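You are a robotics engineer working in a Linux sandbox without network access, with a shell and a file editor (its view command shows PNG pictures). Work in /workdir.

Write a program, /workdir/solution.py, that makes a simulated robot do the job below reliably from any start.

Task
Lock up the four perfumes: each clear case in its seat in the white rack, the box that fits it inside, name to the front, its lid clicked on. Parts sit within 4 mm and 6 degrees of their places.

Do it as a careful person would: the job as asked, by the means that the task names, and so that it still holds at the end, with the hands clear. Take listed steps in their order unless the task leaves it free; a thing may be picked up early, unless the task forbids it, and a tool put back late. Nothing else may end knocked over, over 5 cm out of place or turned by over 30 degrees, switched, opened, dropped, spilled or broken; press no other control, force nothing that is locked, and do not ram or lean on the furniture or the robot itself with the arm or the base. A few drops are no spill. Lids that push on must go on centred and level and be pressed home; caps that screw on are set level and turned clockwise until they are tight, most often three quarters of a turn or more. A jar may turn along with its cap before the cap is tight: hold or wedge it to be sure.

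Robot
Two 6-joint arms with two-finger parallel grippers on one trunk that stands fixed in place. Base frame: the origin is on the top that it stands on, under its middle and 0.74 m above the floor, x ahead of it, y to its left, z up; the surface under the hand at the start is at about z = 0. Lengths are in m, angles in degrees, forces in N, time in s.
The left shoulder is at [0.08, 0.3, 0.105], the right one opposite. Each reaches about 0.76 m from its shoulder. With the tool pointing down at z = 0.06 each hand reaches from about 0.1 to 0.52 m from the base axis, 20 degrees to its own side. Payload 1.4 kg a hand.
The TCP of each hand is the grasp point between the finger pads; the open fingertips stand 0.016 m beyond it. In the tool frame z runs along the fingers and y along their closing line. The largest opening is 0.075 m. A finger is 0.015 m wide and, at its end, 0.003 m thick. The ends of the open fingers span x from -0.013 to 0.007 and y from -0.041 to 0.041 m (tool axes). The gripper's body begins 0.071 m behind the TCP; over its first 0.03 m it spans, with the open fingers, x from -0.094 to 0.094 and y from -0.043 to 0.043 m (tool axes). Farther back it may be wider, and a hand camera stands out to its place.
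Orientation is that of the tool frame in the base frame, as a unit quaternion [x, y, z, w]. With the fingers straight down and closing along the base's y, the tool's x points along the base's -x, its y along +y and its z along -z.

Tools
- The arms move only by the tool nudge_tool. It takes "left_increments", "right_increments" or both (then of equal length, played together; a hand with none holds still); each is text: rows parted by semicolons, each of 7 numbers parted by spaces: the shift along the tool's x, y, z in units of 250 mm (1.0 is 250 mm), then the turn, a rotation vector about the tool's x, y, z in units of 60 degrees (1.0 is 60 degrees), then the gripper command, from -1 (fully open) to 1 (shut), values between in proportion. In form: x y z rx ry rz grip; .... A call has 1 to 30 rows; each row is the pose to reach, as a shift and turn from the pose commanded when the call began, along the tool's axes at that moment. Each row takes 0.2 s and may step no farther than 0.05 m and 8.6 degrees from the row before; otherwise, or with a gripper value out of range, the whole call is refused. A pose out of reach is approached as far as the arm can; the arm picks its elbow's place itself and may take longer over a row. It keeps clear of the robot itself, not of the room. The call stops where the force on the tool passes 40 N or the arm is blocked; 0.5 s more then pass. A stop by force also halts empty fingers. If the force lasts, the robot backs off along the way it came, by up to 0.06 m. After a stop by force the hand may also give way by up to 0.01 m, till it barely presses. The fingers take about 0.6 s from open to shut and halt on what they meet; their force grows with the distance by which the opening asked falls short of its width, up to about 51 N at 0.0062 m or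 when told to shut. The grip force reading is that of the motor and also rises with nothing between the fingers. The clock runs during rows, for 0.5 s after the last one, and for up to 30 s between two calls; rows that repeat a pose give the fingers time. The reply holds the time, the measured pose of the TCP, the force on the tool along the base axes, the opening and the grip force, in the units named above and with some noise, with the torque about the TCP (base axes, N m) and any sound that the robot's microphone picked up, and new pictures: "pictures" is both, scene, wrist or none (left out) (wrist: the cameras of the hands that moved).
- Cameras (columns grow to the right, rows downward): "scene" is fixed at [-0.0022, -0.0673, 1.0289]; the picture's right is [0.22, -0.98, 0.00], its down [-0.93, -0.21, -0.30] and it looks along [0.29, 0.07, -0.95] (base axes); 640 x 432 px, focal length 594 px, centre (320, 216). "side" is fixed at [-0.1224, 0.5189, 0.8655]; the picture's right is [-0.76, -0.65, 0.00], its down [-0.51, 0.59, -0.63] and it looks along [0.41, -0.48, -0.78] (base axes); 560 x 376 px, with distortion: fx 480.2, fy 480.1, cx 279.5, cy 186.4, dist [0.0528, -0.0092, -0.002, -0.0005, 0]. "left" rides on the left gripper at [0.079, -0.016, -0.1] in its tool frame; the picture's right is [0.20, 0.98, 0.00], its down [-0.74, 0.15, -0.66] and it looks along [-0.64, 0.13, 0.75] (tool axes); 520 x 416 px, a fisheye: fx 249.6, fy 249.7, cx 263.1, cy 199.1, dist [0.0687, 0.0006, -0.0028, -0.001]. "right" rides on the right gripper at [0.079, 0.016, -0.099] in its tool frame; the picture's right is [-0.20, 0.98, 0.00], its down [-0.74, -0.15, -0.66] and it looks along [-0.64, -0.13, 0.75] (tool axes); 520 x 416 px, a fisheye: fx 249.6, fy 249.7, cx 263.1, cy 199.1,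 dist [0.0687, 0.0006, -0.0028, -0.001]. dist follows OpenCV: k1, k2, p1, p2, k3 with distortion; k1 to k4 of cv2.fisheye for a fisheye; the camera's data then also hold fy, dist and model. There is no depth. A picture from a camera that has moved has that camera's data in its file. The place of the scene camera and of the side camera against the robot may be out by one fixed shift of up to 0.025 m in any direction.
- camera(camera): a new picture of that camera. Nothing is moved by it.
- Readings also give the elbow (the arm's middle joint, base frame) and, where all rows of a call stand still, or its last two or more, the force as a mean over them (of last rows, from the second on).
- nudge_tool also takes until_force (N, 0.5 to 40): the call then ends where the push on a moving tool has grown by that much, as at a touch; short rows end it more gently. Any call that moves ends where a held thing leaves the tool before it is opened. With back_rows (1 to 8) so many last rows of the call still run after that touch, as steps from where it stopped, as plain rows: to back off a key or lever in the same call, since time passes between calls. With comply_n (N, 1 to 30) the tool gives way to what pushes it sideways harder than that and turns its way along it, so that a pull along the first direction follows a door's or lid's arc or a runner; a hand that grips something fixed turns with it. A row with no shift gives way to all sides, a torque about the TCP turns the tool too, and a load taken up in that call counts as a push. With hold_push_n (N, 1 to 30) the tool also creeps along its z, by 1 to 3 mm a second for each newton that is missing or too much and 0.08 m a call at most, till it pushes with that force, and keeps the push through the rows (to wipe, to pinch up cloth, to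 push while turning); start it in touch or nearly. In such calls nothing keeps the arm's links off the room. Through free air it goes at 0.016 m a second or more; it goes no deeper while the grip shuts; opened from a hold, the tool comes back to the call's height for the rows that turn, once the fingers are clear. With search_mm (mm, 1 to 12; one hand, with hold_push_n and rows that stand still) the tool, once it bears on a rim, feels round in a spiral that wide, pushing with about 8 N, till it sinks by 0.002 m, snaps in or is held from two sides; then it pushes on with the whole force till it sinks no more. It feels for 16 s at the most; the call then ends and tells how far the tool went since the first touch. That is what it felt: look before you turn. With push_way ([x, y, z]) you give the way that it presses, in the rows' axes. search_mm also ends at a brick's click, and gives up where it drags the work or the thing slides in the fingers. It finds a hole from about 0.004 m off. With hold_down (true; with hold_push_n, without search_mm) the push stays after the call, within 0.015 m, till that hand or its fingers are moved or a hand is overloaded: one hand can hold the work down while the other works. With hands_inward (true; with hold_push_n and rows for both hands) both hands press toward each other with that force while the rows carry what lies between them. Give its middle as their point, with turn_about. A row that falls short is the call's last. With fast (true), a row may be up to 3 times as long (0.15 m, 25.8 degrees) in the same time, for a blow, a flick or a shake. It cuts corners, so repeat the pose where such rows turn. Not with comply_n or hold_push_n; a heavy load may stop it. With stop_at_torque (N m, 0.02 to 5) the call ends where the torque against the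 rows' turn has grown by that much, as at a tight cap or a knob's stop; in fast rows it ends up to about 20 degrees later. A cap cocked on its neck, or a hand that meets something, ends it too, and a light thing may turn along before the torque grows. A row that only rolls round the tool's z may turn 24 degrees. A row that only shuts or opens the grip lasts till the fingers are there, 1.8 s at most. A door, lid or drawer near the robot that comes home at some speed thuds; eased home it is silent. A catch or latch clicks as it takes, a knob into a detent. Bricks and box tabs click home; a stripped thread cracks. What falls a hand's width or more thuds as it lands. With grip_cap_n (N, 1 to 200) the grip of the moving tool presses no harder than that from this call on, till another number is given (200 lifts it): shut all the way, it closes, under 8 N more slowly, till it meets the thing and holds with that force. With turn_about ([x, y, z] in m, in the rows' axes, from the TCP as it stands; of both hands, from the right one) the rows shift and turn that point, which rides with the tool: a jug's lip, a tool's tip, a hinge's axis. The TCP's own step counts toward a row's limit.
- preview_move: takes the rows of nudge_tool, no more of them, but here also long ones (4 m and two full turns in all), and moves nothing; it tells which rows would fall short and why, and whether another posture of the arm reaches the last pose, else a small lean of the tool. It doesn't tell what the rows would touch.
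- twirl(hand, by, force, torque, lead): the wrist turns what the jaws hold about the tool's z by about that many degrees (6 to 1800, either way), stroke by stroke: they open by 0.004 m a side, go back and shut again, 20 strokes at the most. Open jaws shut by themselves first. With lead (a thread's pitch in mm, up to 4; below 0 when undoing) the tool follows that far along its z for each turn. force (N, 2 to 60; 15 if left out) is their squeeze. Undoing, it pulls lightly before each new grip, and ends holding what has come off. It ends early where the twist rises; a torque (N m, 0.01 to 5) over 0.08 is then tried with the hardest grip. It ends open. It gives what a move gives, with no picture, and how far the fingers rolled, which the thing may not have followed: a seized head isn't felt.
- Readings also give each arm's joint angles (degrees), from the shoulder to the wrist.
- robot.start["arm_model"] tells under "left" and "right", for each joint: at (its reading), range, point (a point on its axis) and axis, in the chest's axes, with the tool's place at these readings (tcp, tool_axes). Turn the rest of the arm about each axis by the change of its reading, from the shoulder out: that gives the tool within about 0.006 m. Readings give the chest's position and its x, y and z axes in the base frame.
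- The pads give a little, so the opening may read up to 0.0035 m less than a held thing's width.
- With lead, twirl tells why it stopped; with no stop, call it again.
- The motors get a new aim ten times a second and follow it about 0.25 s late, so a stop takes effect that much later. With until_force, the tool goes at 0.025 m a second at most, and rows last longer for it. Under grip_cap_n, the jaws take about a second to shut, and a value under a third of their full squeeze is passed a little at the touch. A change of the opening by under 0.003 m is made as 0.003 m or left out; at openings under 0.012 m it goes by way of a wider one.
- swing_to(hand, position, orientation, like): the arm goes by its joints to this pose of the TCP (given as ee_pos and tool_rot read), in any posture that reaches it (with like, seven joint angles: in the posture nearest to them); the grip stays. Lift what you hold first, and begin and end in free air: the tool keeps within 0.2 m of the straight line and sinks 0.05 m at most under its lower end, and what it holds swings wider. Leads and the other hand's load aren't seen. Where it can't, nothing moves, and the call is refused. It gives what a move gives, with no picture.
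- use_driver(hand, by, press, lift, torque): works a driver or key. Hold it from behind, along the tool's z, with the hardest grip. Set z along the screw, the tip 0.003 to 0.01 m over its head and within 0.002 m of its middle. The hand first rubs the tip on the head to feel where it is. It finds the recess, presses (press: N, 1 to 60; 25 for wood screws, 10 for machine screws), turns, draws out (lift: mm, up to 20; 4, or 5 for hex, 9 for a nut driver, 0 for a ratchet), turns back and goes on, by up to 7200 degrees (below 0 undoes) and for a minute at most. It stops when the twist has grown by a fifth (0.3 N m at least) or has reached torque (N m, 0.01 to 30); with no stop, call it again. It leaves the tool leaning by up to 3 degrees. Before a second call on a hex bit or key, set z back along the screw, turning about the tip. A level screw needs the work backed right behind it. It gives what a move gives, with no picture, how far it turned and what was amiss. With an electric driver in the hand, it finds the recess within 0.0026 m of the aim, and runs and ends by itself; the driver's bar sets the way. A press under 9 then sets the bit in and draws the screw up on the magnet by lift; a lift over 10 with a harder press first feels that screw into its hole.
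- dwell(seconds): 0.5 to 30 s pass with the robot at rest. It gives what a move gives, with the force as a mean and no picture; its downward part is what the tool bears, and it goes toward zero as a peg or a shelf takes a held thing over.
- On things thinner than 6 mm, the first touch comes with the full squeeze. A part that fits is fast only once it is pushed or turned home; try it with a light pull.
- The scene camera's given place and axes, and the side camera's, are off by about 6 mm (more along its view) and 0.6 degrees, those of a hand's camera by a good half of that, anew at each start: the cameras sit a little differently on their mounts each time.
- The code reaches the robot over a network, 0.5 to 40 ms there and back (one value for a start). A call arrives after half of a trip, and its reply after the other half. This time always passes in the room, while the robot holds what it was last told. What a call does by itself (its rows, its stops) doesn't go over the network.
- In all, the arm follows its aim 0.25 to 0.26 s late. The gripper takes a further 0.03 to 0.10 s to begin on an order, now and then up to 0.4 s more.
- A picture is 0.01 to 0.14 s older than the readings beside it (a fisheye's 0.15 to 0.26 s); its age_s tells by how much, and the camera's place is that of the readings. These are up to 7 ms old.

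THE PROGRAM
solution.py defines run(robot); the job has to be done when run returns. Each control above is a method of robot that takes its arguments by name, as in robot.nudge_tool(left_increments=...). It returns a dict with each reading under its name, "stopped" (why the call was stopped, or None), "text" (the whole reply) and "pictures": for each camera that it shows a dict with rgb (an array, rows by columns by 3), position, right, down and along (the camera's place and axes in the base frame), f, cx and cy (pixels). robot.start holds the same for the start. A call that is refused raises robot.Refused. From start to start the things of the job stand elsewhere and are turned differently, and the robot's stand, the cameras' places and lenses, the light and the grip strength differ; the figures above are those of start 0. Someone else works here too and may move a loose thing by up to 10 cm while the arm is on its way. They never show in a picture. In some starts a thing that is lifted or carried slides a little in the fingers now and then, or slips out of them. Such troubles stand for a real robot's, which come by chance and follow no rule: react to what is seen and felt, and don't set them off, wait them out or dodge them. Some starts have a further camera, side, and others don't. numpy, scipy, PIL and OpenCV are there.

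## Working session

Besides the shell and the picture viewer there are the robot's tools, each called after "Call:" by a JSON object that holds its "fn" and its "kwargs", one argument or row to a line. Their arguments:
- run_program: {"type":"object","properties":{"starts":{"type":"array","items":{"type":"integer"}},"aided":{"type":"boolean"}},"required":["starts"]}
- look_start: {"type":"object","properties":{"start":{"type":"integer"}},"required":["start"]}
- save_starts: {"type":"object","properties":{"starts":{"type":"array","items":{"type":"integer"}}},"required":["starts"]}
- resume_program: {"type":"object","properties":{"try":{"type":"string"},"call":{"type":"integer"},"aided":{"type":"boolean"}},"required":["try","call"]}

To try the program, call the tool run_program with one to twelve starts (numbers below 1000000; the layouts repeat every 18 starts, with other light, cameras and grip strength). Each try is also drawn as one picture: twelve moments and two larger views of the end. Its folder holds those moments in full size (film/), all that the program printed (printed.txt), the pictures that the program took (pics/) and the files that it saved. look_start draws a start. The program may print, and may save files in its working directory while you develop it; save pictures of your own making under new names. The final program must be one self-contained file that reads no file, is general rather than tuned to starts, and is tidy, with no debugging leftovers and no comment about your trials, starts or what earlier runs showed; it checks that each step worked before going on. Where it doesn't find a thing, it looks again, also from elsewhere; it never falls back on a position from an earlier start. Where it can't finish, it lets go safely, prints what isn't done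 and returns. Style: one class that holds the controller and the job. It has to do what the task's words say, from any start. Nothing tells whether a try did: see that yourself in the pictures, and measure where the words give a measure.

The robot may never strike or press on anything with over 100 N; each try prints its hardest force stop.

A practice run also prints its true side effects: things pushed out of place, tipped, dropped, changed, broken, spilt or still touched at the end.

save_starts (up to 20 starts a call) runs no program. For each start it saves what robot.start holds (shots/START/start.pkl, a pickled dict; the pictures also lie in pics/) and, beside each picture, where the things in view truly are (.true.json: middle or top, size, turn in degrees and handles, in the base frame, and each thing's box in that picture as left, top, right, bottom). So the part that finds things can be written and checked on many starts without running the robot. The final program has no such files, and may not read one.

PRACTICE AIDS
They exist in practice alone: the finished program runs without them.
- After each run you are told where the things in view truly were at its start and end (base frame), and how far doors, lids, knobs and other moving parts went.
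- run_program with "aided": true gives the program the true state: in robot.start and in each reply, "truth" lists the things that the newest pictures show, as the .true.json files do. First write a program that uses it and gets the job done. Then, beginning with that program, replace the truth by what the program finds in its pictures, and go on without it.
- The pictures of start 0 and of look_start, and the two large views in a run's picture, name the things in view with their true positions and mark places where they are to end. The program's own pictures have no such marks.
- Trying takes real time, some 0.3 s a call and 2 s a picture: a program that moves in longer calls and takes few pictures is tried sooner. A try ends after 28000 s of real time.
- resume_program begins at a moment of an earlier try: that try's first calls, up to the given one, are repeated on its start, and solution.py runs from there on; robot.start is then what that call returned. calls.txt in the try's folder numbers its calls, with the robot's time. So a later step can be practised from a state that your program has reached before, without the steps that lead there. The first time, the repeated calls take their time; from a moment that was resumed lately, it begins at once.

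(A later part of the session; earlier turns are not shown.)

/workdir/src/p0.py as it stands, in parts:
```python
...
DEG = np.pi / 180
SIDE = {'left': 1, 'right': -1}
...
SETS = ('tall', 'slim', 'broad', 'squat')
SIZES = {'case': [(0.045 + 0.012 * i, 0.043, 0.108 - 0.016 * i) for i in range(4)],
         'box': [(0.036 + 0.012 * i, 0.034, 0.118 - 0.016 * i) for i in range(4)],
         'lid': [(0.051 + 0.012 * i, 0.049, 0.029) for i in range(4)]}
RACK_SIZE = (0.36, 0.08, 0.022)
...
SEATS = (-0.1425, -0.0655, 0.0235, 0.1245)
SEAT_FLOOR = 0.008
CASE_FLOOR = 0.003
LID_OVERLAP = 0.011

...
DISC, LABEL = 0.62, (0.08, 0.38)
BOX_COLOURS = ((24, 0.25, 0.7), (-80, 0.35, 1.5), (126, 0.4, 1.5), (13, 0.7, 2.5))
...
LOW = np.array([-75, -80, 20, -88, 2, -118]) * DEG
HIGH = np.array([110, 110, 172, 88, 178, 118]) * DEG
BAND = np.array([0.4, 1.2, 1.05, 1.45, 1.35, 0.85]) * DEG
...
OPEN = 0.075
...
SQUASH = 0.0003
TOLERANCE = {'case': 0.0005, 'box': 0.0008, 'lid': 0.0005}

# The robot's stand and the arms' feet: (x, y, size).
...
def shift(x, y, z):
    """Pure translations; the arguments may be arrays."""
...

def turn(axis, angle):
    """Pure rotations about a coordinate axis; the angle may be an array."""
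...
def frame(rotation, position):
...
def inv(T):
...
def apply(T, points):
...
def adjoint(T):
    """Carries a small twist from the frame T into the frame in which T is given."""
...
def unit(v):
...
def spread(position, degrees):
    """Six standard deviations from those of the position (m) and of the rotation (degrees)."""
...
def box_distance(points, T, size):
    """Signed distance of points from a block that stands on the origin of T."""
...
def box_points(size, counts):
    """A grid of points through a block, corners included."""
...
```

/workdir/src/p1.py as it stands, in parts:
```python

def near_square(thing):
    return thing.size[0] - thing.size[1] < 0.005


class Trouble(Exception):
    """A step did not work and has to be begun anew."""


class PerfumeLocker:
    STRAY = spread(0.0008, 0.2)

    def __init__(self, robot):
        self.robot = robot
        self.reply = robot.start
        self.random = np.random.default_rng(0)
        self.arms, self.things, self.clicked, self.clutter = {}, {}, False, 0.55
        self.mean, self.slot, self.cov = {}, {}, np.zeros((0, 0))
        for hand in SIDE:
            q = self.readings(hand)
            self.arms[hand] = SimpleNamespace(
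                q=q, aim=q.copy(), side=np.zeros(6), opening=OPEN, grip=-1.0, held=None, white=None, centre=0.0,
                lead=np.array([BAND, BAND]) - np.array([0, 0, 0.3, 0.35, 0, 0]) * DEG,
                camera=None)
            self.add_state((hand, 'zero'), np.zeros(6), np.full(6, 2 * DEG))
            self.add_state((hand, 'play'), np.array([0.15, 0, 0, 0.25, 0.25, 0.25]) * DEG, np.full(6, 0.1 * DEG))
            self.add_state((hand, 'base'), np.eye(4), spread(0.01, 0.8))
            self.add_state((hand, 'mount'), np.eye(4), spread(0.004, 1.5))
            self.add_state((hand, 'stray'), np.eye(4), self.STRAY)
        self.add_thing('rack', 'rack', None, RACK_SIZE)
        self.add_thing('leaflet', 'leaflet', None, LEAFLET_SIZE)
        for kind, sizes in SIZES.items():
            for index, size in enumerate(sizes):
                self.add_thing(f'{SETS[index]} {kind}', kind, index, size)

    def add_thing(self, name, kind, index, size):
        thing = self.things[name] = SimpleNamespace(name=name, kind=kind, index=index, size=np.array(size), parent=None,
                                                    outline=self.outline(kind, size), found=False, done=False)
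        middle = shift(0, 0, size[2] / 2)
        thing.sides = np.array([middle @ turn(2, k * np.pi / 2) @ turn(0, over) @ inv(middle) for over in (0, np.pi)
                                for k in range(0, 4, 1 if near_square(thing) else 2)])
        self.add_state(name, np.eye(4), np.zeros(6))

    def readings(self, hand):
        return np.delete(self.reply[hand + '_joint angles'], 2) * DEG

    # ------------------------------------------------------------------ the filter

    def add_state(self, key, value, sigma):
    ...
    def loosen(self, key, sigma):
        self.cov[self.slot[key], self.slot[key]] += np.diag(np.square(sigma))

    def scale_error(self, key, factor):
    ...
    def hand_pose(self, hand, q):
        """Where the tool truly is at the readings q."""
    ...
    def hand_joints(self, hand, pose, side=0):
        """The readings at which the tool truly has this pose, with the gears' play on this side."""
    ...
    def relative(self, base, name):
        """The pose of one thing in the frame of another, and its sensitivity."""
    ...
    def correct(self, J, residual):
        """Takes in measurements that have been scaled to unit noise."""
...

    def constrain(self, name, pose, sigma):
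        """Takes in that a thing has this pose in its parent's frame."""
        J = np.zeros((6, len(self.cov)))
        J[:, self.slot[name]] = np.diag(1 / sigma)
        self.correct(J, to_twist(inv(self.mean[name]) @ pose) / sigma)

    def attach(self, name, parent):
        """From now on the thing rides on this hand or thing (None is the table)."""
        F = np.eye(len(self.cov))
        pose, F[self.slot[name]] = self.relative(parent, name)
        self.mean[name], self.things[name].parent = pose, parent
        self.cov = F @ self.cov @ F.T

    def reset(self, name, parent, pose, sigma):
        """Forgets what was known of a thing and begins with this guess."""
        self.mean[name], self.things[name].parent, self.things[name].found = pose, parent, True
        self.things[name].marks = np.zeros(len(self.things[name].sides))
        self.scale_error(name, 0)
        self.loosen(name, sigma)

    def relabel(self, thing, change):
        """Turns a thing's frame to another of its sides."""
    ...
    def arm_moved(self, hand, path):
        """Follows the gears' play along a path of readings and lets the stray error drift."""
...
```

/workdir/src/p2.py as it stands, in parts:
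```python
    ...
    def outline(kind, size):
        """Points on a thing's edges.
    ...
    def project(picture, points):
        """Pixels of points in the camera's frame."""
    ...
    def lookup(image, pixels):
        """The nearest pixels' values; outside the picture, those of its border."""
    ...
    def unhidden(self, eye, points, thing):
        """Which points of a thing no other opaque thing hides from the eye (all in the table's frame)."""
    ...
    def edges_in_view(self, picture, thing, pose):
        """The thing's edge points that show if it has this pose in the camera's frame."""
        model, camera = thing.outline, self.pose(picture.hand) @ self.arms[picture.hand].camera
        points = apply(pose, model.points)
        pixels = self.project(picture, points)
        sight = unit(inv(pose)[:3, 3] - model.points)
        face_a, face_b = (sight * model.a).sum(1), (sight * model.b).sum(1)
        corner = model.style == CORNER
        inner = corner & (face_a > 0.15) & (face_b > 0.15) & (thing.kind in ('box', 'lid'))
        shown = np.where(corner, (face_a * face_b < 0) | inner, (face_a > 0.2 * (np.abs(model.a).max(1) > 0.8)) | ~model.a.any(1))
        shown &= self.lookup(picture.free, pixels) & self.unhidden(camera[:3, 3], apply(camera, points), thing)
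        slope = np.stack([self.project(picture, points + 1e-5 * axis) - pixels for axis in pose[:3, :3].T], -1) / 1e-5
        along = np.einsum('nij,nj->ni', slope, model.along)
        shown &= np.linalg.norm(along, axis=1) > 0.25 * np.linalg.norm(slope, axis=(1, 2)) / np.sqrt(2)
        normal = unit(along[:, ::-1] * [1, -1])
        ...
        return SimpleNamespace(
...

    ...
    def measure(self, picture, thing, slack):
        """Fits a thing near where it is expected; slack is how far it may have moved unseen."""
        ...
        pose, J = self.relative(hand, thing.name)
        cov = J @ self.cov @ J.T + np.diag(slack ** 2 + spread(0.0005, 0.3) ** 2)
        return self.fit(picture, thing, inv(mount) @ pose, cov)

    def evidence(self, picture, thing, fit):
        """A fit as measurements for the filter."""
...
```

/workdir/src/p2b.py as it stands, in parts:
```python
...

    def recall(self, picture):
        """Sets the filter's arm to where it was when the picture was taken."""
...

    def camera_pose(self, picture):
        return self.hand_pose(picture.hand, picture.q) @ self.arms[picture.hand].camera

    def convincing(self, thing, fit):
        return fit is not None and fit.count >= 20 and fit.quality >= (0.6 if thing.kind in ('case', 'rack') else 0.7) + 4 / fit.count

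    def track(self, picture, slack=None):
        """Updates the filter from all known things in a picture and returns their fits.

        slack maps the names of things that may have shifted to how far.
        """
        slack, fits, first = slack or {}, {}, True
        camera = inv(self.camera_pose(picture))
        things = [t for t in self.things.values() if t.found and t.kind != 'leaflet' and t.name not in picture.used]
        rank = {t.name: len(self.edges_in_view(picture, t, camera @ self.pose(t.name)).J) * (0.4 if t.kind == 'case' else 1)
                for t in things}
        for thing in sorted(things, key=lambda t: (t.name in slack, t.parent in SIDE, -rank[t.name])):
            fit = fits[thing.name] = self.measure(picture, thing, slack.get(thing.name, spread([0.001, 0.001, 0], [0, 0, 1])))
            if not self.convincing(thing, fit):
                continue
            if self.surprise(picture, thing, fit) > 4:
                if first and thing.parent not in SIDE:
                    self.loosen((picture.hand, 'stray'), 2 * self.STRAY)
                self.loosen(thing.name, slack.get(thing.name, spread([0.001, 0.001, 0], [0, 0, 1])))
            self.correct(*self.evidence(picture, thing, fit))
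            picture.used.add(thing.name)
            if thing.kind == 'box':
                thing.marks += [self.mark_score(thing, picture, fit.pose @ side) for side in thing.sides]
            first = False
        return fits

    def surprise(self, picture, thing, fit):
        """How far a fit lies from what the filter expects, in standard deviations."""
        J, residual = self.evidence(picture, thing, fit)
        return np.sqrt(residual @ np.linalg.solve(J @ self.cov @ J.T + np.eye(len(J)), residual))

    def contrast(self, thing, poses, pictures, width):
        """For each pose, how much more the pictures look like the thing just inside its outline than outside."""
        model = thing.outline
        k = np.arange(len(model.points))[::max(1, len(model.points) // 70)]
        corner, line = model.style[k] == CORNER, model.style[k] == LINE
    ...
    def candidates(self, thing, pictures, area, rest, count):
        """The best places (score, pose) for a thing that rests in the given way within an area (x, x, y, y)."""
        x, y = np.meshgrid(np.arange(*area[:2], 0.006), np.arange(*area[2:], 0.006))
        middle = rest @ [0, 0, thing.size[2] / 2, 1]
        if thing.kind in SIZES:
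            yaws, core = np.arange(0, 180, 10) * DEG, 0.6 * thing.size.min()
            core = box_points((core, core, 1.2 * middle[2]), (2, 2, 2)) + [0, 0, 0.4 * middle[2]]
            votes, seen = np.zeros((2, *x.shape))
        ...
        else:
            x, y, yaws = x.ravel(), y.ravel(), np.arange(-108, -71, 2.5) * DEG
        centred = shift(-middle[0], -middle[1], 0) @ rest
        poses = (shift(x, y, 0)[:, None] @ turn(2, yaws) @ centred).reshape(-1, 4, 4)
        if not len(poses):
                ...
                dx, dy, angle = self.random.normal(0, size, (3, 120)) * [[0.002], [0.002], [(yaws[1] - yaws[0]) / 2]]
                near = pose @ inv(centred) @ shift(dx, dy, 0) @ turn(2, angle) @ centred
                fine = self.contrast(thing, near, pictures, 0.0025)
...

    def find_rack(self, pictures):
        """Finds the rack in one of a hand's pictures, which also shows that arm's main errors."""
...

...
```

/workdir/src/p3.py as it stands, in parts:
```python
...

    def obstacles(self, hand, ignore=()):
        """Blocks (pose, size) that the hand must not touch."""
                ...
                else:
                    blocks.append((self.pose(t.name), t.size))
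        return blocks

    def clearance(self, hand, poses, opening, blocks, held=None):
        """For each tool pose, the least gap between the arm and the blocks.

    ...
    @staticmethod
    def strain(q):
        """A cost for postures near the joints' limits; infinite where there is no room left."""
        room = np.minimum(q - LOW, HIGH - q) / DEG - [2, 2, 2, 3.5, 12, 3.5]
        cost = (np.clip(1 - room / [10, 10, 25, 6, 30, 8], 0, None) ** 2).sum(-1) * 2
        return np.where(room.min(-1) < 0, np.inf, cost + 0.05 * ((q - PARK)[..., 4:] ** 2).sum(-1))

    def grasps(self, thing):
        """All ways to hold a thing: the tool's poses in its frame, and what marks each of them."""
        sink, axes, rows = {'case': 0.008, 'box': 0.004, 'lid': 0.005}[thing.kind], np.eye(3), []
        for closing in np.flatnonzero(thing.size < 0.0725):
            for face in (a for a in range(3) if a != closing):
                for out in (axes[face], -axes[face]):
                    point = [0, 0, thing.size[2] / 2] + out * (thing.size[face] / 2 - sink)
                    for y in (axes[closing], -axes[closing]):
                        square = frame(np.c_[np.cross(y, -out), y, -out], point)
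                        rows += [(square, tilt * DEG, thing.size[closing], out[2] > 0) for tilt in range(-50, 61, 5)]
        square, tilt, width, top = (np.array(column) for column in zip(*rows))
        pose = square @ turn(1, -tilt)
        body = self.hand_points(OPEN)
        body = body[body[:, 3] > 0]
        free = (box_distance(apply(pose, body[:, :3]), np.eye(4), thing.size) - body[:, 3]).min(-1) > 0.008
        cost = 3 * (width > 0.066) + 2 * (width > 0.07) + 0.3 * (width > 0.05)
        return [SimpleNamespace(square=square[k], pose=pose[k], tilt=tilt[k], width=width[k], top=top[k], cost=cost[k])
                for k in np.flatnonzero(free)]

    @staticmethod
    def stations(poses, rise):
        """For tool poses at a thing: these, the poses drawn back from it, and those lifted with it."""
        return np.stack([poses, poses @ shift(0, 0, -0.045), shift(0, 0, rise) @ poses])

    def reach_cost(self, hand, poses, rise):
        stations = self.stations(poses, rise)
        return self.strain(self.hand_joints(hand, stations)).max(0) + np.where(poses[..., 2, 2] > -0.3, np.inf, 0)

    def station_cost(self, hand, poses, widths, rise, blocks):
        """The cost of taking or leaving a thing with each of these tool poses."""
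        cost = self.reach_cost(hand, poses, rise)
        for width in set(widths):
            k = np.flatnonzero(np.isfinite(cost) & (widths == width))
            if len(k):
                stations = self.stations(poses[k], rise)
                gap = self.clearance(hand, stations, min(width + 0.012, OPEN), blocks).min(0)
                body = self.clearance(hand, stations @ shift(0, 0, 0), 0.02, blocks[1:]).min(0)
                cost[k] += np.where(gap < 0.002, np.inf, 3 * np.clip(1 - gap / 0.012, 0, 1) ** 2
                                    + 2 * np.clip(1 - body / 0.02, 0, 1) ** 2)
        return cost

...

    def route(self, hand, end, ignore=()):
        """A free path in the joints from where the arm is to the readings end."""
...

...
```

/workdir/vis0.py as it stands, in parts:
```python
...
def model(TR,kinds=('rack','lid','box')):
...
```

View /workdir/v/m0.png

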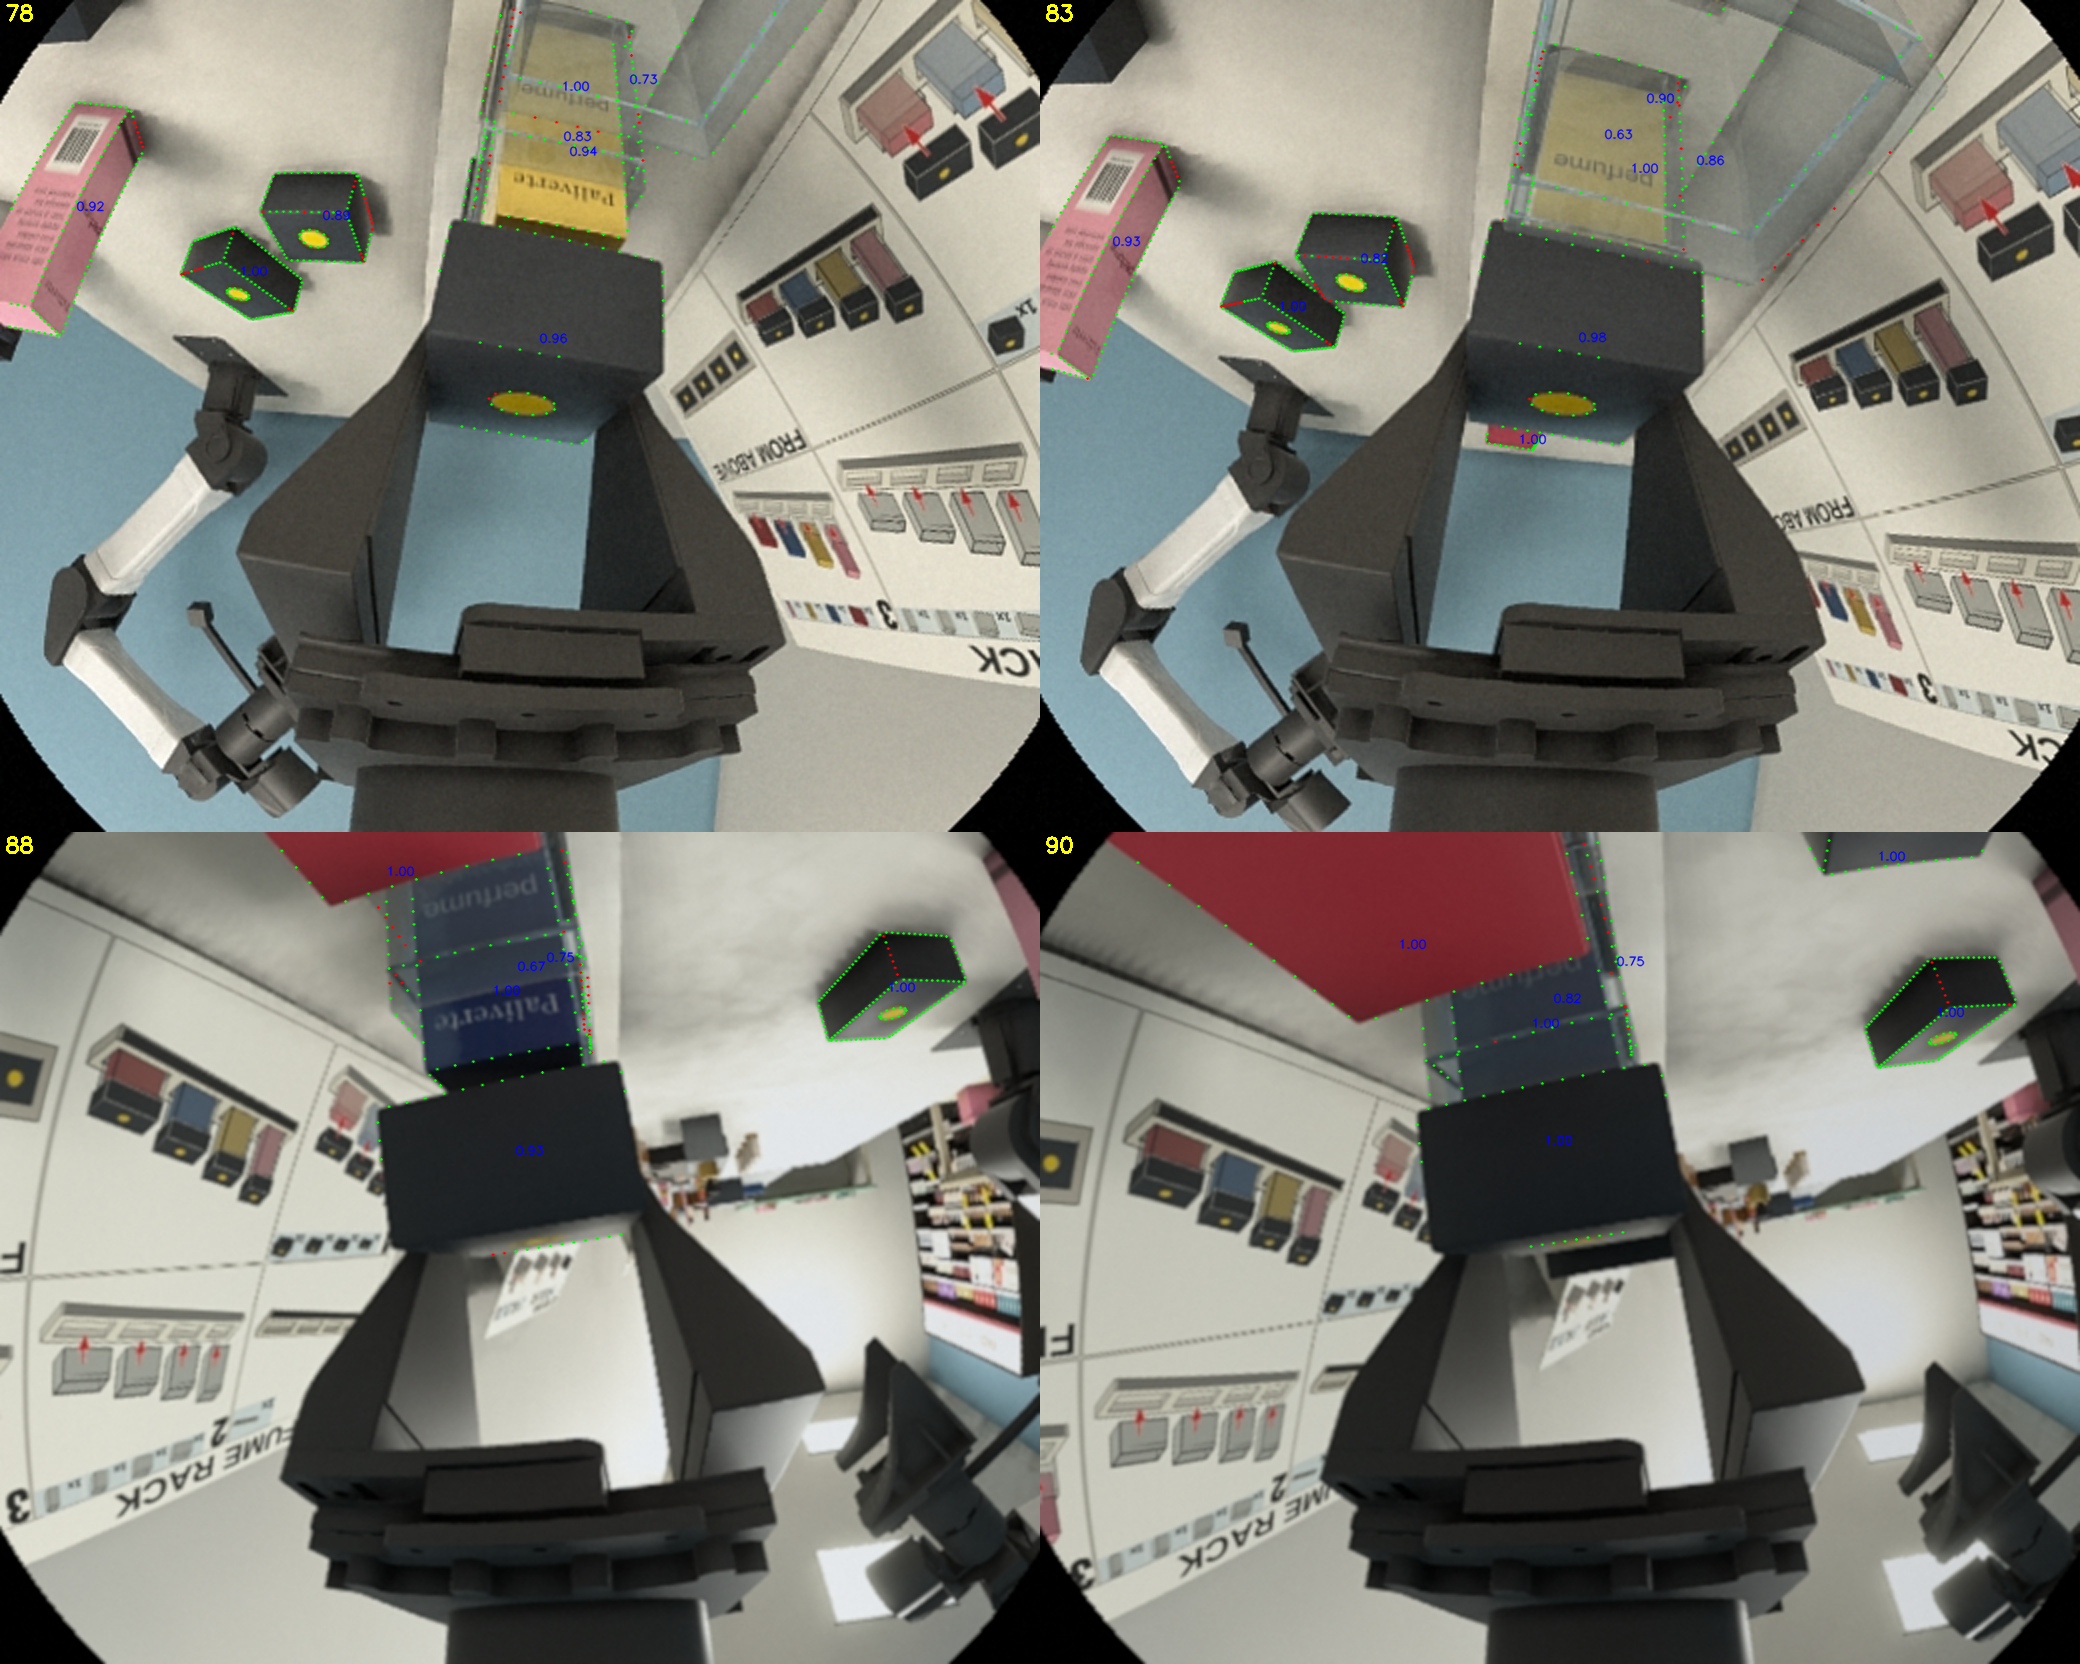

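```bash
cd /workdir && cp -r src src_v1 && python3 - <<'E'
def sub(f,pairs):
    p=open(f'src/{f}.py').read()
    for a,b in pairs:
        assert p.count(a)==1,(f,a,p.count(a))
        p=p.replace(a,b)
    open(f'src/{f}.py','w').write(p)
def cut(f,a,b,new):
    p=open(f'src/{f}.py').read(); i=p.index(a); j=p.index(b,i) if b else len(p)
    open(f'src/{f}.py','w').write(p[:i]+new+p[j:])
sub('p0',[("CASE_FLOOR = 0.003","CASE_FLOOR = 0.004"),("LID_OVERLAP = 0.011","LID_OVERLAP = 0.0065"),
("TOLERANCE = {'case': 0.0005, 'box': 0.0008, 'lid': 0.0005}\n","""TOLERANCE = {'case': 0.0006, 'box': 0.0008, 'lid': 0.0005}
HOPS = ((0, 0), (-0.0016, 0), (0.0016, 0), (0, 0.0014), (0, -0.0014))  # along and across the camera's view
REGRIP = 2.5
PATIENCE = 12
""")])
cut('p1',"def near_square","class Trouble",'''def near_square(thing):
    return thing.size[0] - thing.size[1] < 0.005


def rests(thing):
    """The six ways in which a thing can rest on the table, upright first, with its middle over the origin."""
    turns = [np.eye(4), turn(0, np.pi / 2), turn(1, np.pi / 2), turn(0, np.pi), turn(0, -np.pi / 2), turn(1, -np.pi / 2)]
    return [shift(0, 0, np.abs(T[2, :3]) @ thing.size / 2) @ T @ shift(0, 0, -thing.size[2] / 2) for T in turns]


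''')
sub('p1',[("self.arms, self.things, self.clicked, self.clutter = {}, {}, False, 0.55","self.arms, self.things, self.snapped, self.clutter = {}, {}, False, 0.55"),
("""        self.arms[hand] = SimpleNamespace(
                q=q, aim=q.copy(), side=np.zeros(6), opening=OPEN, grip=-1.0, held=None, white=None, centre=0.0,
                lead=np.array([BAND, BAND]) - np.array([0, 0, 0.3, 0.35, 0, 0]) * DEG,
                camera=None)
""","""        self.arms[hand] = SimpleNamespace(
                q=q, aim=q.copy(), side=np.zeros(6), opening=OPEN, grip=-1.0, held=None, camera=None, white=None,
                centre=0.0, lead=np.array([BAND, BAND]) - np.array([0, 0, 0.3, 0.35, 0, 0]) * DEG)
"""),
("""        self.cov[self.slot[key], self.slot[key]] += np.diag(np.square(sigma))
""",'''        """Adds doubt: six standard deviations, or a matrix whose columns are independent errors."""
        root = np.diag(sigma) if sigma.ndim == 1 else sigma
        self.cov[self.slot[key], self.slot[key]] += root @ root.T

    def slack(self, thing):
        """How a thing may shift unseen: between the fingers, in its place or on the table."""
        if thing.parent in SIDE:
            return adjoint(inv(self.mean[thing.name])) * spread([0.003, 0.0007, 0.003], [0.7, 2, 0.7])
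        size = 1 if thing.parent else 3
        return adjoint(frame(self.pose(thing.name)[:3, :3].T, 0)) * spread([0.001, 0.001, 0], [0, 0, 1]) * size
'''),
("        self.things[name].marks = np.zeros(len(self.things[name].sides))\n","")])
cut('p1',"    def add_thing","    def readings",'''    def add_thing(self, name, kind, index, size):
        """A thing's sides are the other frames that fit its outline; its marks tell how likely each of them is."""
        thing = self.things[name] = SimpleNamespace(
            name=name, kind=kind, index=index, size=np.array(size), outline=self.outline(kind, size), parent=None,
            found=False, fallen=False, done=False, setbacks=0, stand=None, bad_grip=False)
        middle = shift(0, 0, size[2] / 2)
        thing.sides = np.array([middle @ turn(2, k * np.pi / 2) @ turn(0, over) @ inv(middle)
                                for over in ((0,) if kind == 'case' else (0, np.pi))
                                for k in range(0, 4 if kind == 'box' else 2, 1 if near_square(thing) else 2)])
        thing.marks = np.zeros(len(thing.sides))
        self.add_state(name, np.eye(4), np.zeros(6))

''')
cut('p1',"    def constrain","    def attach","")
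sub('p2',[("""        inner = corner & (face_a > 0.15) & (face_b > 0.15) & (thing.kind in ('box', 'lid'))
        shown = np.where(corner, (face_a * face_b < 0) | inner, (face_a > 0.2 * (np.abs(model.a).max(1) > 0.8)) | ~model.a.any(1))
""","""        solid = thing.kind in ('box', 'lid')
        inner = corner & (face_a > 0.15) & (face_b > 0.15) & solid
        rim = (face_a * face_b < 0) & (np.maximum(face_a, face_b) > 0.13 * solid)
        shown = np.where(corner, rim | inner, (face_a > 0.2 * (np.abs(model.a).max(1) > 0.8)) | ~model.a.any(1))
"""),
("cov = J @ self.cov @ J.T + np.diag(slack ** 2 + spread(0.0005, 0.3) ** 2)","cov = J @ self.cov @ J.T + slack @ slack.T + np.diag(spread(0.0005, 0.3) ** 2)")])

cut('p2b',"    def recall","    def surprise",'''    def camera_pose(self, picture):
        return self.hand_pose(picture.hand, picture.q) @ self.arms[picture.hand].camera

    def recall(self, hand, state):
        """Sets the filter's arm to the readings and play of an earlier moment."""
        self.arm_moved(hand, [state.q])
        self.arms[hand].side = state.side

    def revisit(self, pictures, step):
        """Applies a step to earlier pictures, each with its arm as it was then, till one gives True."""
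        now = {hand: SimpleNamespace(q=arm.q, side=arm.side) for hand, arm in self.arms.items()}
        try:
            for picture in pictures:
                self.recall(picture.hand, picture)
                if step(picture) is True:
                    return True
            return False
        finally:
            for hand, state in now.items():
                self.recall(hand, state)

    @staticmethod
    def merit(thing, fit):
        """By how many edge points a fit is better than one that merely convinces."""
        if fit is None or fit.count < 15:
            return -1
        return (fit.quality - (0.6 if thing.kind in ('case', 'rack') else 0.7)) * fit.count - 4

    def track(self, picture, watched=()):
        """Updates the filter from all known things in a picture and returns their fits.

        The watched things are those that may have shifted.
        """
        fits, first, camera = {}, True, inv(self.camera_pose(picture))
        things = [t for t in self.things.values() if t.found and t.kind != 'leaflet' and t.name not in picture.used]
        rank = {t.name: len(self.edges_in_view(picture, t, camera @ self.pose(t.name)).J) * (0.4 if t.kind == 'case' else 1)
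                for t in things}
        for thing in sorted(things, key=lambda t: (t.name in watched, t.parent in SIDE, -rank[t.name])):
            for scale in (1, 4) if thing.name in watched else (0.4,):
                slack = scale * self.slack(thing)
                fit = fits[thing.name] = self.measure(picture, thing, slack)
                if self.merit(thing, fit) >= 0:
                    break
            else:
                continue
            if self.surprise(picture, thing, fit) > 4:
                if first and thing.parent not in SIDE:
                    self.loosen((picture.hand, 'stray'), 2 * self.STRAY)
                self.loosen(thing.name, slack)
            self.correct(*self.evidence(picture, thing, fit))
            picture.used.add(thing.name)
            thing.marks += [self.mark_score(thing, picture, fit.pose @ side) for side in thing.sides]
            first = False
        return fits

''')
sub('p2b',[("""        middle = rest @ [0, 0, thing.size[2] / 2, 1]
""",""),
("""box_points((core, core, 1.2 * middle[2]), (2, 2, 2)) + [0, 0, 0.4 * middle[2]]""","""box_points((core, core, 0.6 * height), (2, 2, 2)) + [0, 0, 0.2 * height]"""),
("""            yaws, core = np.arange(0, 180, 10) * DEG, 0.6 * thing.size.min()
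""","""            yaws, core, height = np.arange(0, 180, 10) * DEG, 0.6 * thing.size.min(), np.abs(rest[2, :3]) @ thing.size
"""),
("""        centred = shift(-middle[0], -middle[1], 0) @ rest
""",""),("turn(2, yaws) @ centred)","turn(2, yaws) @ rest)"),("pose @ inv(centred) @ shift(dx, dy, 0) @ turn(2, angle) @ centred","pose @ inv(rest) @ shift(dx, dy, 0) @ turn(2, angle) @ rest"),
("np.arange(-108, -71, 2.5)","np.arange(-115, -64, 2.5)")])
cut('p2b',"    def find_rack",None,'''    def find_rack(self, picture):
        """Finds the rack in a picture, which also shows the main errors of that arm."""
        rack, fits = self.things['rack'], []
        _, J = self.relative(picture.hand, None)
        for _, pose in self.candidates(rack, [picture], (0.25, 0.5, -0.18, 0.19), np.eye(4), 4):
            camera = adjoint(inv(pose)) @ J
            cov = 0.2 * camera @ self.cov @ camera.T + np.diag(spread(0.004, 1.5) ** 2)
            fits.append(self.fit(picture, rack, inv(self.camera_pose(picture)) @ pose, cov))
        fit = max(filter(None, fits), key=lambda f: f.quality, default=None)
        if fit is None or fit.count < 180 or fit.quality < 0.8:
            return False
        if not rack.found:
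            seen = self.camera_pose(picture) @ fit.pose
            self.reset('rack', None, shift(*seen[:2, 3], 0) @ turn(2, np.arctan2(seen[1, 0], seen[0, 0])),
                       spread([0.05, 0.05, 0], [0, 0, 10]))
        self.correct(*self.evidence(picture, rack, fit))
        picture.used.add('rack')
        return True

    @staticmethod
    def overlap(thing, pose, other, other_pose):
        return box_distance(apply(pose, box_points(thing.size, (5, 4, 5))), other_pose, other.size).min() < -0.006

    def options(self, thing, pictures, area, rest):
        """The likely places (score, pose) for a thing that no known thing takes up."""
        known = [t for t in self.things.values() if t.found and t.kind != 'leaflet' and thing.kind != 'rack']
        return [(score, pose) for score, pose in self.candidates(thing, pictures, area, rest, 4)
                if score > 0.3 and not any(self.overlap(thing, pose, t, self.pose(t.name)) for t in known)]

    def adopt(self, thing, pose):
        """Begins anew with a thing that was seen at this pose. Only a fall turns it over."""
        self.reset(thing.name, None, pose, np.zeros(6))
        self.loosen(thing.name, self.slack(thing))
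        thing.marks = (0.2 if thing.fallen else 50) * (pose @ thing.sides)[:, 2, 2]

    def find_standing(self, kind, pictures, area):
        """Finds the things of a kind, each in a place of its own."""
        choices = [(0, [])]
        for thing in (t for t in self.things.values() if t.kind == kind):
            options = self.options(thing, pictures, area, np.eye(4))
            choices += [(total + score, chosen + [(thing, pose)]) for total, chosen in choices for score, pose in options
                        if not any(self.overlap(thing, pose, *other) for other in chosen)]
            choices = sorted(choices, key=lambda c: -c[0])[:30]
        for thing, pose in choices[0][1]:
            self.adopt(thing, pose)

    def find_lost(self, thing, pictures, area):
        """Finds a thing that may stand or lie anywhere in an area, or be at its goal. Tells whether it did."""
        ways = rests(thing)[:{'rack': 1, 'case': 6}.get(thing.kind, 3)]
        options = sorted((o for rest in ways for o in self.options(thing, pictures, area, rest)), key=lambda o: -o[0])
        options = [(pose, spread(0.003, 2)) for _, pose in options[:6]]
        if thing.kind in SIZES:
            parent, pose, _ = self.goal(thing)
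            options.append((self.pose(parent) @ pose, spread(0.005, 4)))
        scores = []
        for pose, sigma in options:
            fits = [self.fit(p, thing, inv(self.camera_pose(p)) @ pose, np.diag(sigma ** 2)) for p in pictures]
            merits = np.sort([self.merit(thing, fit) for fit in fits])
            scores.append(np.maximum(merits, -5).sum() if merits[-2] > 0 else -np.inf)
        if not np.isfinite(max(scores, default=-np.inf)):
            return False
        pose, sigma = options[np.argmax(scores)]
        thing.fallen |= pose[2, 2] < 0.9
        self.adopt(thing, pose)
        if np.argmax(scores) == len(options) - 1 and thing.kind in SIZES:
            self.loosen(thing.name, sigma)
        self.revisit(pictures, lambda picture: self.track(picture, [thing.name]))
        return True

    def mark_score(self, thing, picture, pose):
        """How well a thing's marks show if it has this pose in the camera's frame; 1 is a clear view.

        A lid has a yellow dot on its top, a box has a disc on its front and a label on its back.
        """
        (w, d, h), score, camera = thing.size, 0, self.camera_pose(picture)

        def patch(face, across, up):
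            """The colours on a face's grid of points, where they show, and how good the view is."""
            across, up = np.meshgrid(across, up)
            points = apply(pose @ face, np.dstack([across, 0 * up, up]))
            pixels, middle = self.project(picture, points), points.mean((0, 1))
            shown = self.lookup(picture.free, pixels) & self.unhidden(camera[:3, 3], apply(camera, points), thing)
            view = np.clip((unit(middle) @ (pose @ face)[:3, 1] - 0.15) / 0.4, 0, 1) * min(0.3 / np.linalg.norm(middle), 1)
            return self.lookup(picture.rgb, pixels), shown.all(1), view

        if thing.kind == 'lid':
            colours, shown, view = patch(shift(0, 0, h) @ turn(0, -np.pi / 2), [-0.003, 0.003], [-0.003, 0.003])
            red, _, blue = colours.mean((0, 1))
            score = (1 if red > 1.6 * blue else -1) * shown.all() * view
        elif thing.kind == 'box':
            across = np.array([-0.4, -0.36, -0.12, -0.04, 0.04, 0.12, 0.36, 0.4]) * w
            for half, (low, high) in enumerate(((DISC * h - 0.22 * w, DISC * h + 0.22 * w), np.multiply(LABEL, h))):
                colours, shown, view = patch(turn(2, half * np.pi) @ shift(0, -d / 2, 0), across, np.arange(low, high, 0.002))
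                middle, left, right = (np.log(part.mean(1)) for part in (colours[:, 2:6], colours[:, :2], colours[:, 6:]))
                change = np.minimum(np.linalg.norm(middle - left, axis=1), np.linalg.norm(middle - right, axis=1))
                marked = change ** 2 / (change ** 2 + (0.65 * BOX_COLOURS[thing.index][1]) ** 2) - 0.4
                score += (marked * shown).sum() / 5 * view
        return score

    def orient(self, thing):
        """Turns a thing's frame to match its marks. Returns how sure its top, and a box's front, then are."""
        scores = thing.marks + 0.002 * np.trace(thing.sides, axis1=1, axis2=2)
        self.relabel(thing, thing.sides[scores.argmax()])
        rivals = (thing.sides[:, 2, 2] < 0.5) | (thing.sides[:, 1, 1] < 0.5) & (thing.kind == 'box')
        return scores.max() - scores[rivals].max(initial=-np.inf)

    def read_survey(self, pictures):
        """Finds everything in pictures from all over the table."""
        own = {hand: [p for p in pictures if p.hand == hand] for hand in SIDE}
        if not all(self.revisit(own[hand], self.find_rack) for hand in SIDE):
            self.things['rack'].found = False
            raise Trouble('the rack is not in sight')
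        self.revisit(pictures, self.track)
        for kind, views, area in (('lid', pictures, (0.06, 0.42, -0.42, 0.42)), ('box', own['right'], (0.1, 0.66, -0.52, 0)),
                                  ('case', own['left'], (0.1, 0.66, 0, 0.56))):
            self.find_standing(kind, views, area)
            self.revisit(pictures, self.track)
            for thing in self.things.values():
                if thing.kind == kind and not any(thing.name in p.used for p in pictures):
                    self.reset(thing.name, None, shift(np.mean(area[:2]), np.mean(area[2:]), 0), np.zeros(6))
                    thing.found = False
        x, y = self.pose('rack')[:2, 3]
        area = (x + 0.16, x + 0.28, y - 0.1, y + 0.13)
        _, pose = self.candidates(self.things['leaflet'], own['left'][:2] + own['right'][:2], area, np.eye(4), 2)[0]
        self.reset('leaflet', None, pose, np.zeros(6))
        cases = [self.pose(t.name)[1, 3] for t in self.things.values() if t.kind == 'case' and t.found]
        self.clutter = max(cases, default=0.35) + 0.08
''')

sub('p3',[("""                    blocks.append((self.pose(t.name), t.size))
        return blocks
""","""                    blocks.append((self.pose(t.name), t.size))
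            elif not t.found and 'lost' in ignore:
                pass
        return blocks
""".replace("""            elif not t.found and 'lost' in ignore:
                pass
""","")),
("""    def obstacles(self, hand, ignore=()):""","""    def obstacles(self, hand, ignore=()):"""),
("""    def strain(q):
        \"\"\"A cost for postures near the joints' limits; infinite where there is no room left.\"\"\"
        room = np.minimum(q - LOW, HIGH - q) / DEG - [2, 2, 2, 3.5, 12, 3.5]
""","""    def strain(q, spare=0):
        \"\"\"A cost for postures near the joints' limits; infinite where no room is left to spare.\"\"\"
        room = np.minimum(q - LOW, HIGH - q) / DEG - [2, 2, 2, 3.5, 12, 3.5]
"""),("np.where(room.min(-1) < 0, np.inf,","np.where((room < spare * np.array([2, 2, 8, 2.5, 4, 5])).any(-1), np.inf,")])
cut('p3',"    def grasps","    def route",'''    def grasps(self, thing):
        """All ways to hold a thing, as the tool's poses in its frame. The first is the present one, if it is held."""
        sink, axes, rows = {'case': 0.008, 'box': 0.004, 'lid': 0.005}[thing.kind], np.eye(3), []
        for closing in np.flatnonzero(thing.size < 0.0725):
            for out in (sign * axes[face] for face in range(3) if face != closing for sign in (1, -1)):
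                point = [0, 0, thing.size[2] / 2] + out * (thing.size / 2 - sink)
                for y in (axes[closing], -axes[closing]):
                    square = frame(np.c_[np.cross(y, -out), y, -out], point)
                    rows += [(square @ turn(1, -tilt), tilt) for tilt in np.arange(-50, 61, 5) * DEG]
        pose, tilt = (np.array(column) for column in zip(*rows))
        body = self.hand_points(OPEN)
        body = body[body[:, 3] > 0]
        free = (box_distance(apply(pose, body[:, :3]), np.eye(4), thing.size) - body[:, 3]).min(-1) > 0.008
        pose, tilt = pose[free], tilt[free]
        top = (pose @ turn(1, tilt))[:, 2, 2] < -0.9
        if thing.parent in SIDE:
            now = inv(self.mean[thing.name])
            nearest = np.linalg.norm((pose - now)[:, :3] * [1, 1, 1, 50], axis=(1, 2)).argmin()
            pose, tilt, top = np.vstack([now[None], pose]), np.r_[tilt[nearest], tilt], np.r_[top[nearest], top]
        width = thing.size[np.abs(pose[:, :3, 1]).argmax(1)]
        cost = 3 * (width > 0.066) + 2 * (width > 0.07) + 0.3 * (width > 0.05) + 0.2 * ((tilt - 15 * DEG) / (25 * DEG)) ** 2
        cost += min(thing.setbacks, 4) / 2 * self.random.random(len(cost))
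        return SimpleNamespace(pose=pose, tilt=tilt, top=top, width=width, cost=cost)

    @staticmethod
    def stations(poses, rise):
        """For tool poses at a thing: these, the poses drawn back from it, and those lifted with it."""
        return np.stack([poses, poses @ shift(0, 0, -0.045), shift(0, 0, rise) @ poses])

    def reach_cost(self, hand, poses, rise, spare):
        strain = self.strain(self.hand_joints(hand, self.stations(poses, rise)), spare).max(0)
        return np.where(poses[..., 2, 2] > -0.3, np.inf, strain)

    def station_cost(self, hand, poses, widths, rise, blocks, spare):
        """The cost of taking or leaving a thing with each of these tool poses.

        With spare, there has to be room for the errors of the steps that come before.
        """
        cost = self.reach_cost(hand, poses, rise, spare)
        for width in set(widths):
            k = np.flatnonzero(np.isfinite(cost) & (widths == width))
            if len(k):
                stations = self.stations(poses[k], rise)
                gap = self.clearance(hand, stations, min(width + 0.012, OPEN), blocks).min(0)
                body = self.clearance(hand, stations, 0.02, blocks[1:]).min(0)
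                cost[k] += np.where(gap < 0.002 + 0.003 * spare, np.inf, 3 * np.clip(1 - gap / 0.012, 0, 1) ** 2
                                    + 2 * np.clip(1 - body / 0.02, 0, 1) ** 2)
        return cost

    def goal(self, thing):
        """What a thing goes into or onto, its pose there, and how far it travels once it has entered."""
        case, box = (self.things[f'{SETS[thing.index]} {kind}'] for kind in ('case', 'box'))
        if thing.kind == 'case':
            return 'rack', shift(SEATS[thing.index], 0, SEAT_FLOOR), RACK_SIZE[2] - SEAT_FLOOR
        if thing.kind == 'box':
            return case.name, shift(0, 0, CASE_FLOOR), case.size[2] - CASE_FLOOR
        foot = case.size[2] - LID_OVERLAP
        return case.name, shift(0, 0, foot), CASE_FLOOR + box.size[2] - foot

    def goal_options(self, hand, thing, grasps):
        """For each grasp, the cost of putting the thing in its place, and the half turn to do it with."""
        parent, pose, depth = self.goal(thing)
        blocks = self.obstacles(hand, [thing.name, parent, f'{SETS[thing.index]} box'][:1 + list(SIZES).index(thing.kind)])
        foot = inv(grasps.pose)[:, 0, 3] + 0.02 * np.cos(grasps.tilt)
        sight = 1.5 * np.clip((foot - 0.07) / 0.015, 0, None) ** 2 + 0.5 * ((grasps.tilt - 20 * DEG) / (20 * DEG)) ** 2
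        sight += (thing.kind == 'lid') * np.clip((grasps.tilt - 30 * DEG) / (6 * DEG), 0, None)
        costs = np.full((2, len(sight)), np.inf)
        present = (np.arange(len(sight)) == 0) & (thing.parent in SIDE)
        for half in (0,) if thing.kind == 'box' else (0, 1):
            tools = self.pose(parent) @ pose @ turn(2, half * np.pi) @ grasps.pose
            for k, spare in ((grasps.top & ~present, 0.5), (grasps.top & present & (not thing.bad_grip), 0)):
                costs[half, k] = self.station_cost(hand, tools[k], grasps.width[k], depth + 0.02, blocks, spare)
        return costs.min(0) + sight, costs.argmin(0)

    def pick_options(self, hand, thing, grasps):
        """For each grasp, the cost of picking the thing up where it is, and the tool's pose for that."""
        leans = np.array([0, 6, -6, 12, -12, 18, -18]) * DEG
        poses = self.pose(thing.name) @ grasps.pose @ turn(1, grasps.tilt) @ turn(0, leans)[:, None] @ turn(1, -grasps.tilt)
        costs = np.full(poses.shape[:2], np.inf)
        if thing.parent in SIDE:
            costs[0, 0] = 0 if thing.parent == hand else np.inf
        else:
            blocks = self.obstacles(hand, [thing.name])
            for k, lean in enumerate(leans):
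                left = (costs.min(0) > 2) & (grasps.width + 0.1 * abs(lean) < OPEN)
                costs[k, left] = abs(lean) / (4 * DEG) + self.station_cost(hand, poses[k, left], grasps.width[left], 0.03, blocks, 0)
        return costs.min(0) + grasps.cost, poses[costs.argmin(0), np.arange(costs.shape[1])]

    def stands(self, thing, grasps):
        """Random poses in which the thing can be set down on the table.

        Returns them with the cost of a stop there, and what it costs each hand at least to reach them with each grasp.
        """
        x, y = np.meshgrid(np.arange(0.12, 0.52, 0.01), np.arange(-0.4, 0.44, 0.01))
        spots = np.c_[x.ravel(), y.ravel(), np.full(x.size, 0.01)]
        blocks = [b for b in self.obstacles('left', [thing.name])[1:] if b[0][2, 3] < 0.08]
        room = np.min([box_distance(spots, T, size) for T, size in blocks], 0)
        hand_points, upright = self.hand_points(OPEN), not thing.fallen
        poses, stops, costs = [], [], []
        for number, rest in enumerate(rests(thing)[:1 if upright else 6]):
            gap = room - np.hypot(*(np.abs(rest[:2, :3]) @ thing.size)) / 2
            k = self.random.choice(np.flatnonzero(gap >= min(0.015, gap.max())), 150 if number else 700)
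            pose = shift(spots[k, 0], spots[k, 1], 0) @ turn(2, self.random.uniform(-np.pi, np.pi, len(k))) @ rest
            if thing.stand is not None and np.allclose(thing.stand[2], rest[2], atol=0.002):
                pose[0], gap[k[0]] = thing.stand, 0.06
            tools = rest @ grasps.pose
            low = (apply(tools, hand_points[:, :3])[..., 2] - hand_points[:, 3]).min(1)
            usable = (tools[:, 2, 2] < -0.3) & (low > 0.002)
            cost = np.full((len(k), len(SIDE), len(tools)), np.inf)
            for h, hand in enumerate(SIDE):
                cost[:, h, usable] = self.reach_cost(hand, pose[:, None] @ grasps.pose[usable], 0.03, 1)
            poses.append(pose)
            stops.append(REGRIP + np.clip(1 - gap[k] / 0.06, 0, 1))
            costs.append(cost.reshape(len(k), -1))
        return np.concatenate(poses), np.concatenate(stops), np.concatenate(costs)

    def plan(self, thing):
        """The next step for a thing on its cheapest way to the goal, with stops on the table to be gripped anew."""
        grasps = self.grasps(thing)
        count, hands = len(grasps.pose), list(SIDE)
        pick, tools = map(np.concatenate, zip(*(self.pick_options(hand, thing, grasps) for hand in hands)))
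        goal, halves = map(np.concatenate, zip(*(self.goal_options(hand, thing, grasps) for hand in hands)))

        def step(way, stand=None):
            return SimpleNamespace(hand=hands[way // count], width=grasps.width[way % count], tool=tools[way],
                                   half=halves[way], stand=stand)

        if (pick + goal).min() < REGRIP + 1:
            return step((pick + goal).argmin())
        stands, stop, reach = self.stands(thing, grasps)
        blocks, checked = [self.obstacles(hand, [thing.name]) for hand in hands], set()
        extra = np.tile(grasps.cost, len(hands))
        extra[::count] += np.inf if thing.parent in SIDE else 0
        for _ in range(120):
            ahead = goal
            for _ in range(5 if thing.fallen else 2):
                onward = (reach + (extra + ahead)).min(1) + stop
                ahead = np.minimum(goal, (reach + onward[:, None]).min(0))
            first = way = (pick + ahead).argmin()
            if not np.isfinite(pick[way] + ahead[way]):
                break
            path = []
            while goal[way] > ahead[way] and len(path) < 5:
                path.append((reach[:, way] + onward).argmin())
                way = (reach[path[-1]] + extra + ahead).argmin()
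            if checked.issuperset(path):
                return step(first, stands[path[0]] if path else None)
            for k in set(path) - checked:
                reach[k] = np.concatenate([self.station_cost(hand, stands[k] @ grasps.pose, grasps.width, 0.03, b, 1)
                                           for hand, b in zip(hands, blocks)])
                checked.add(k)
        if np.isfinite(pick + goal).any():
            return step((pick + goal).argmin())
        raise Trouble('it is out of reach')

''')
E
grep -n "def route" -A3 src/p3.py | head
```

```text
231:    def route(self, hand, end, ignore=()):
232-        """A free path in the joints from where the arm is to the readings end."""
233-        arm = self.arms[hand]
234-        start, blocks, held = arm.q, self.obstacles(hand, ignore), self.held_points(hand)
```

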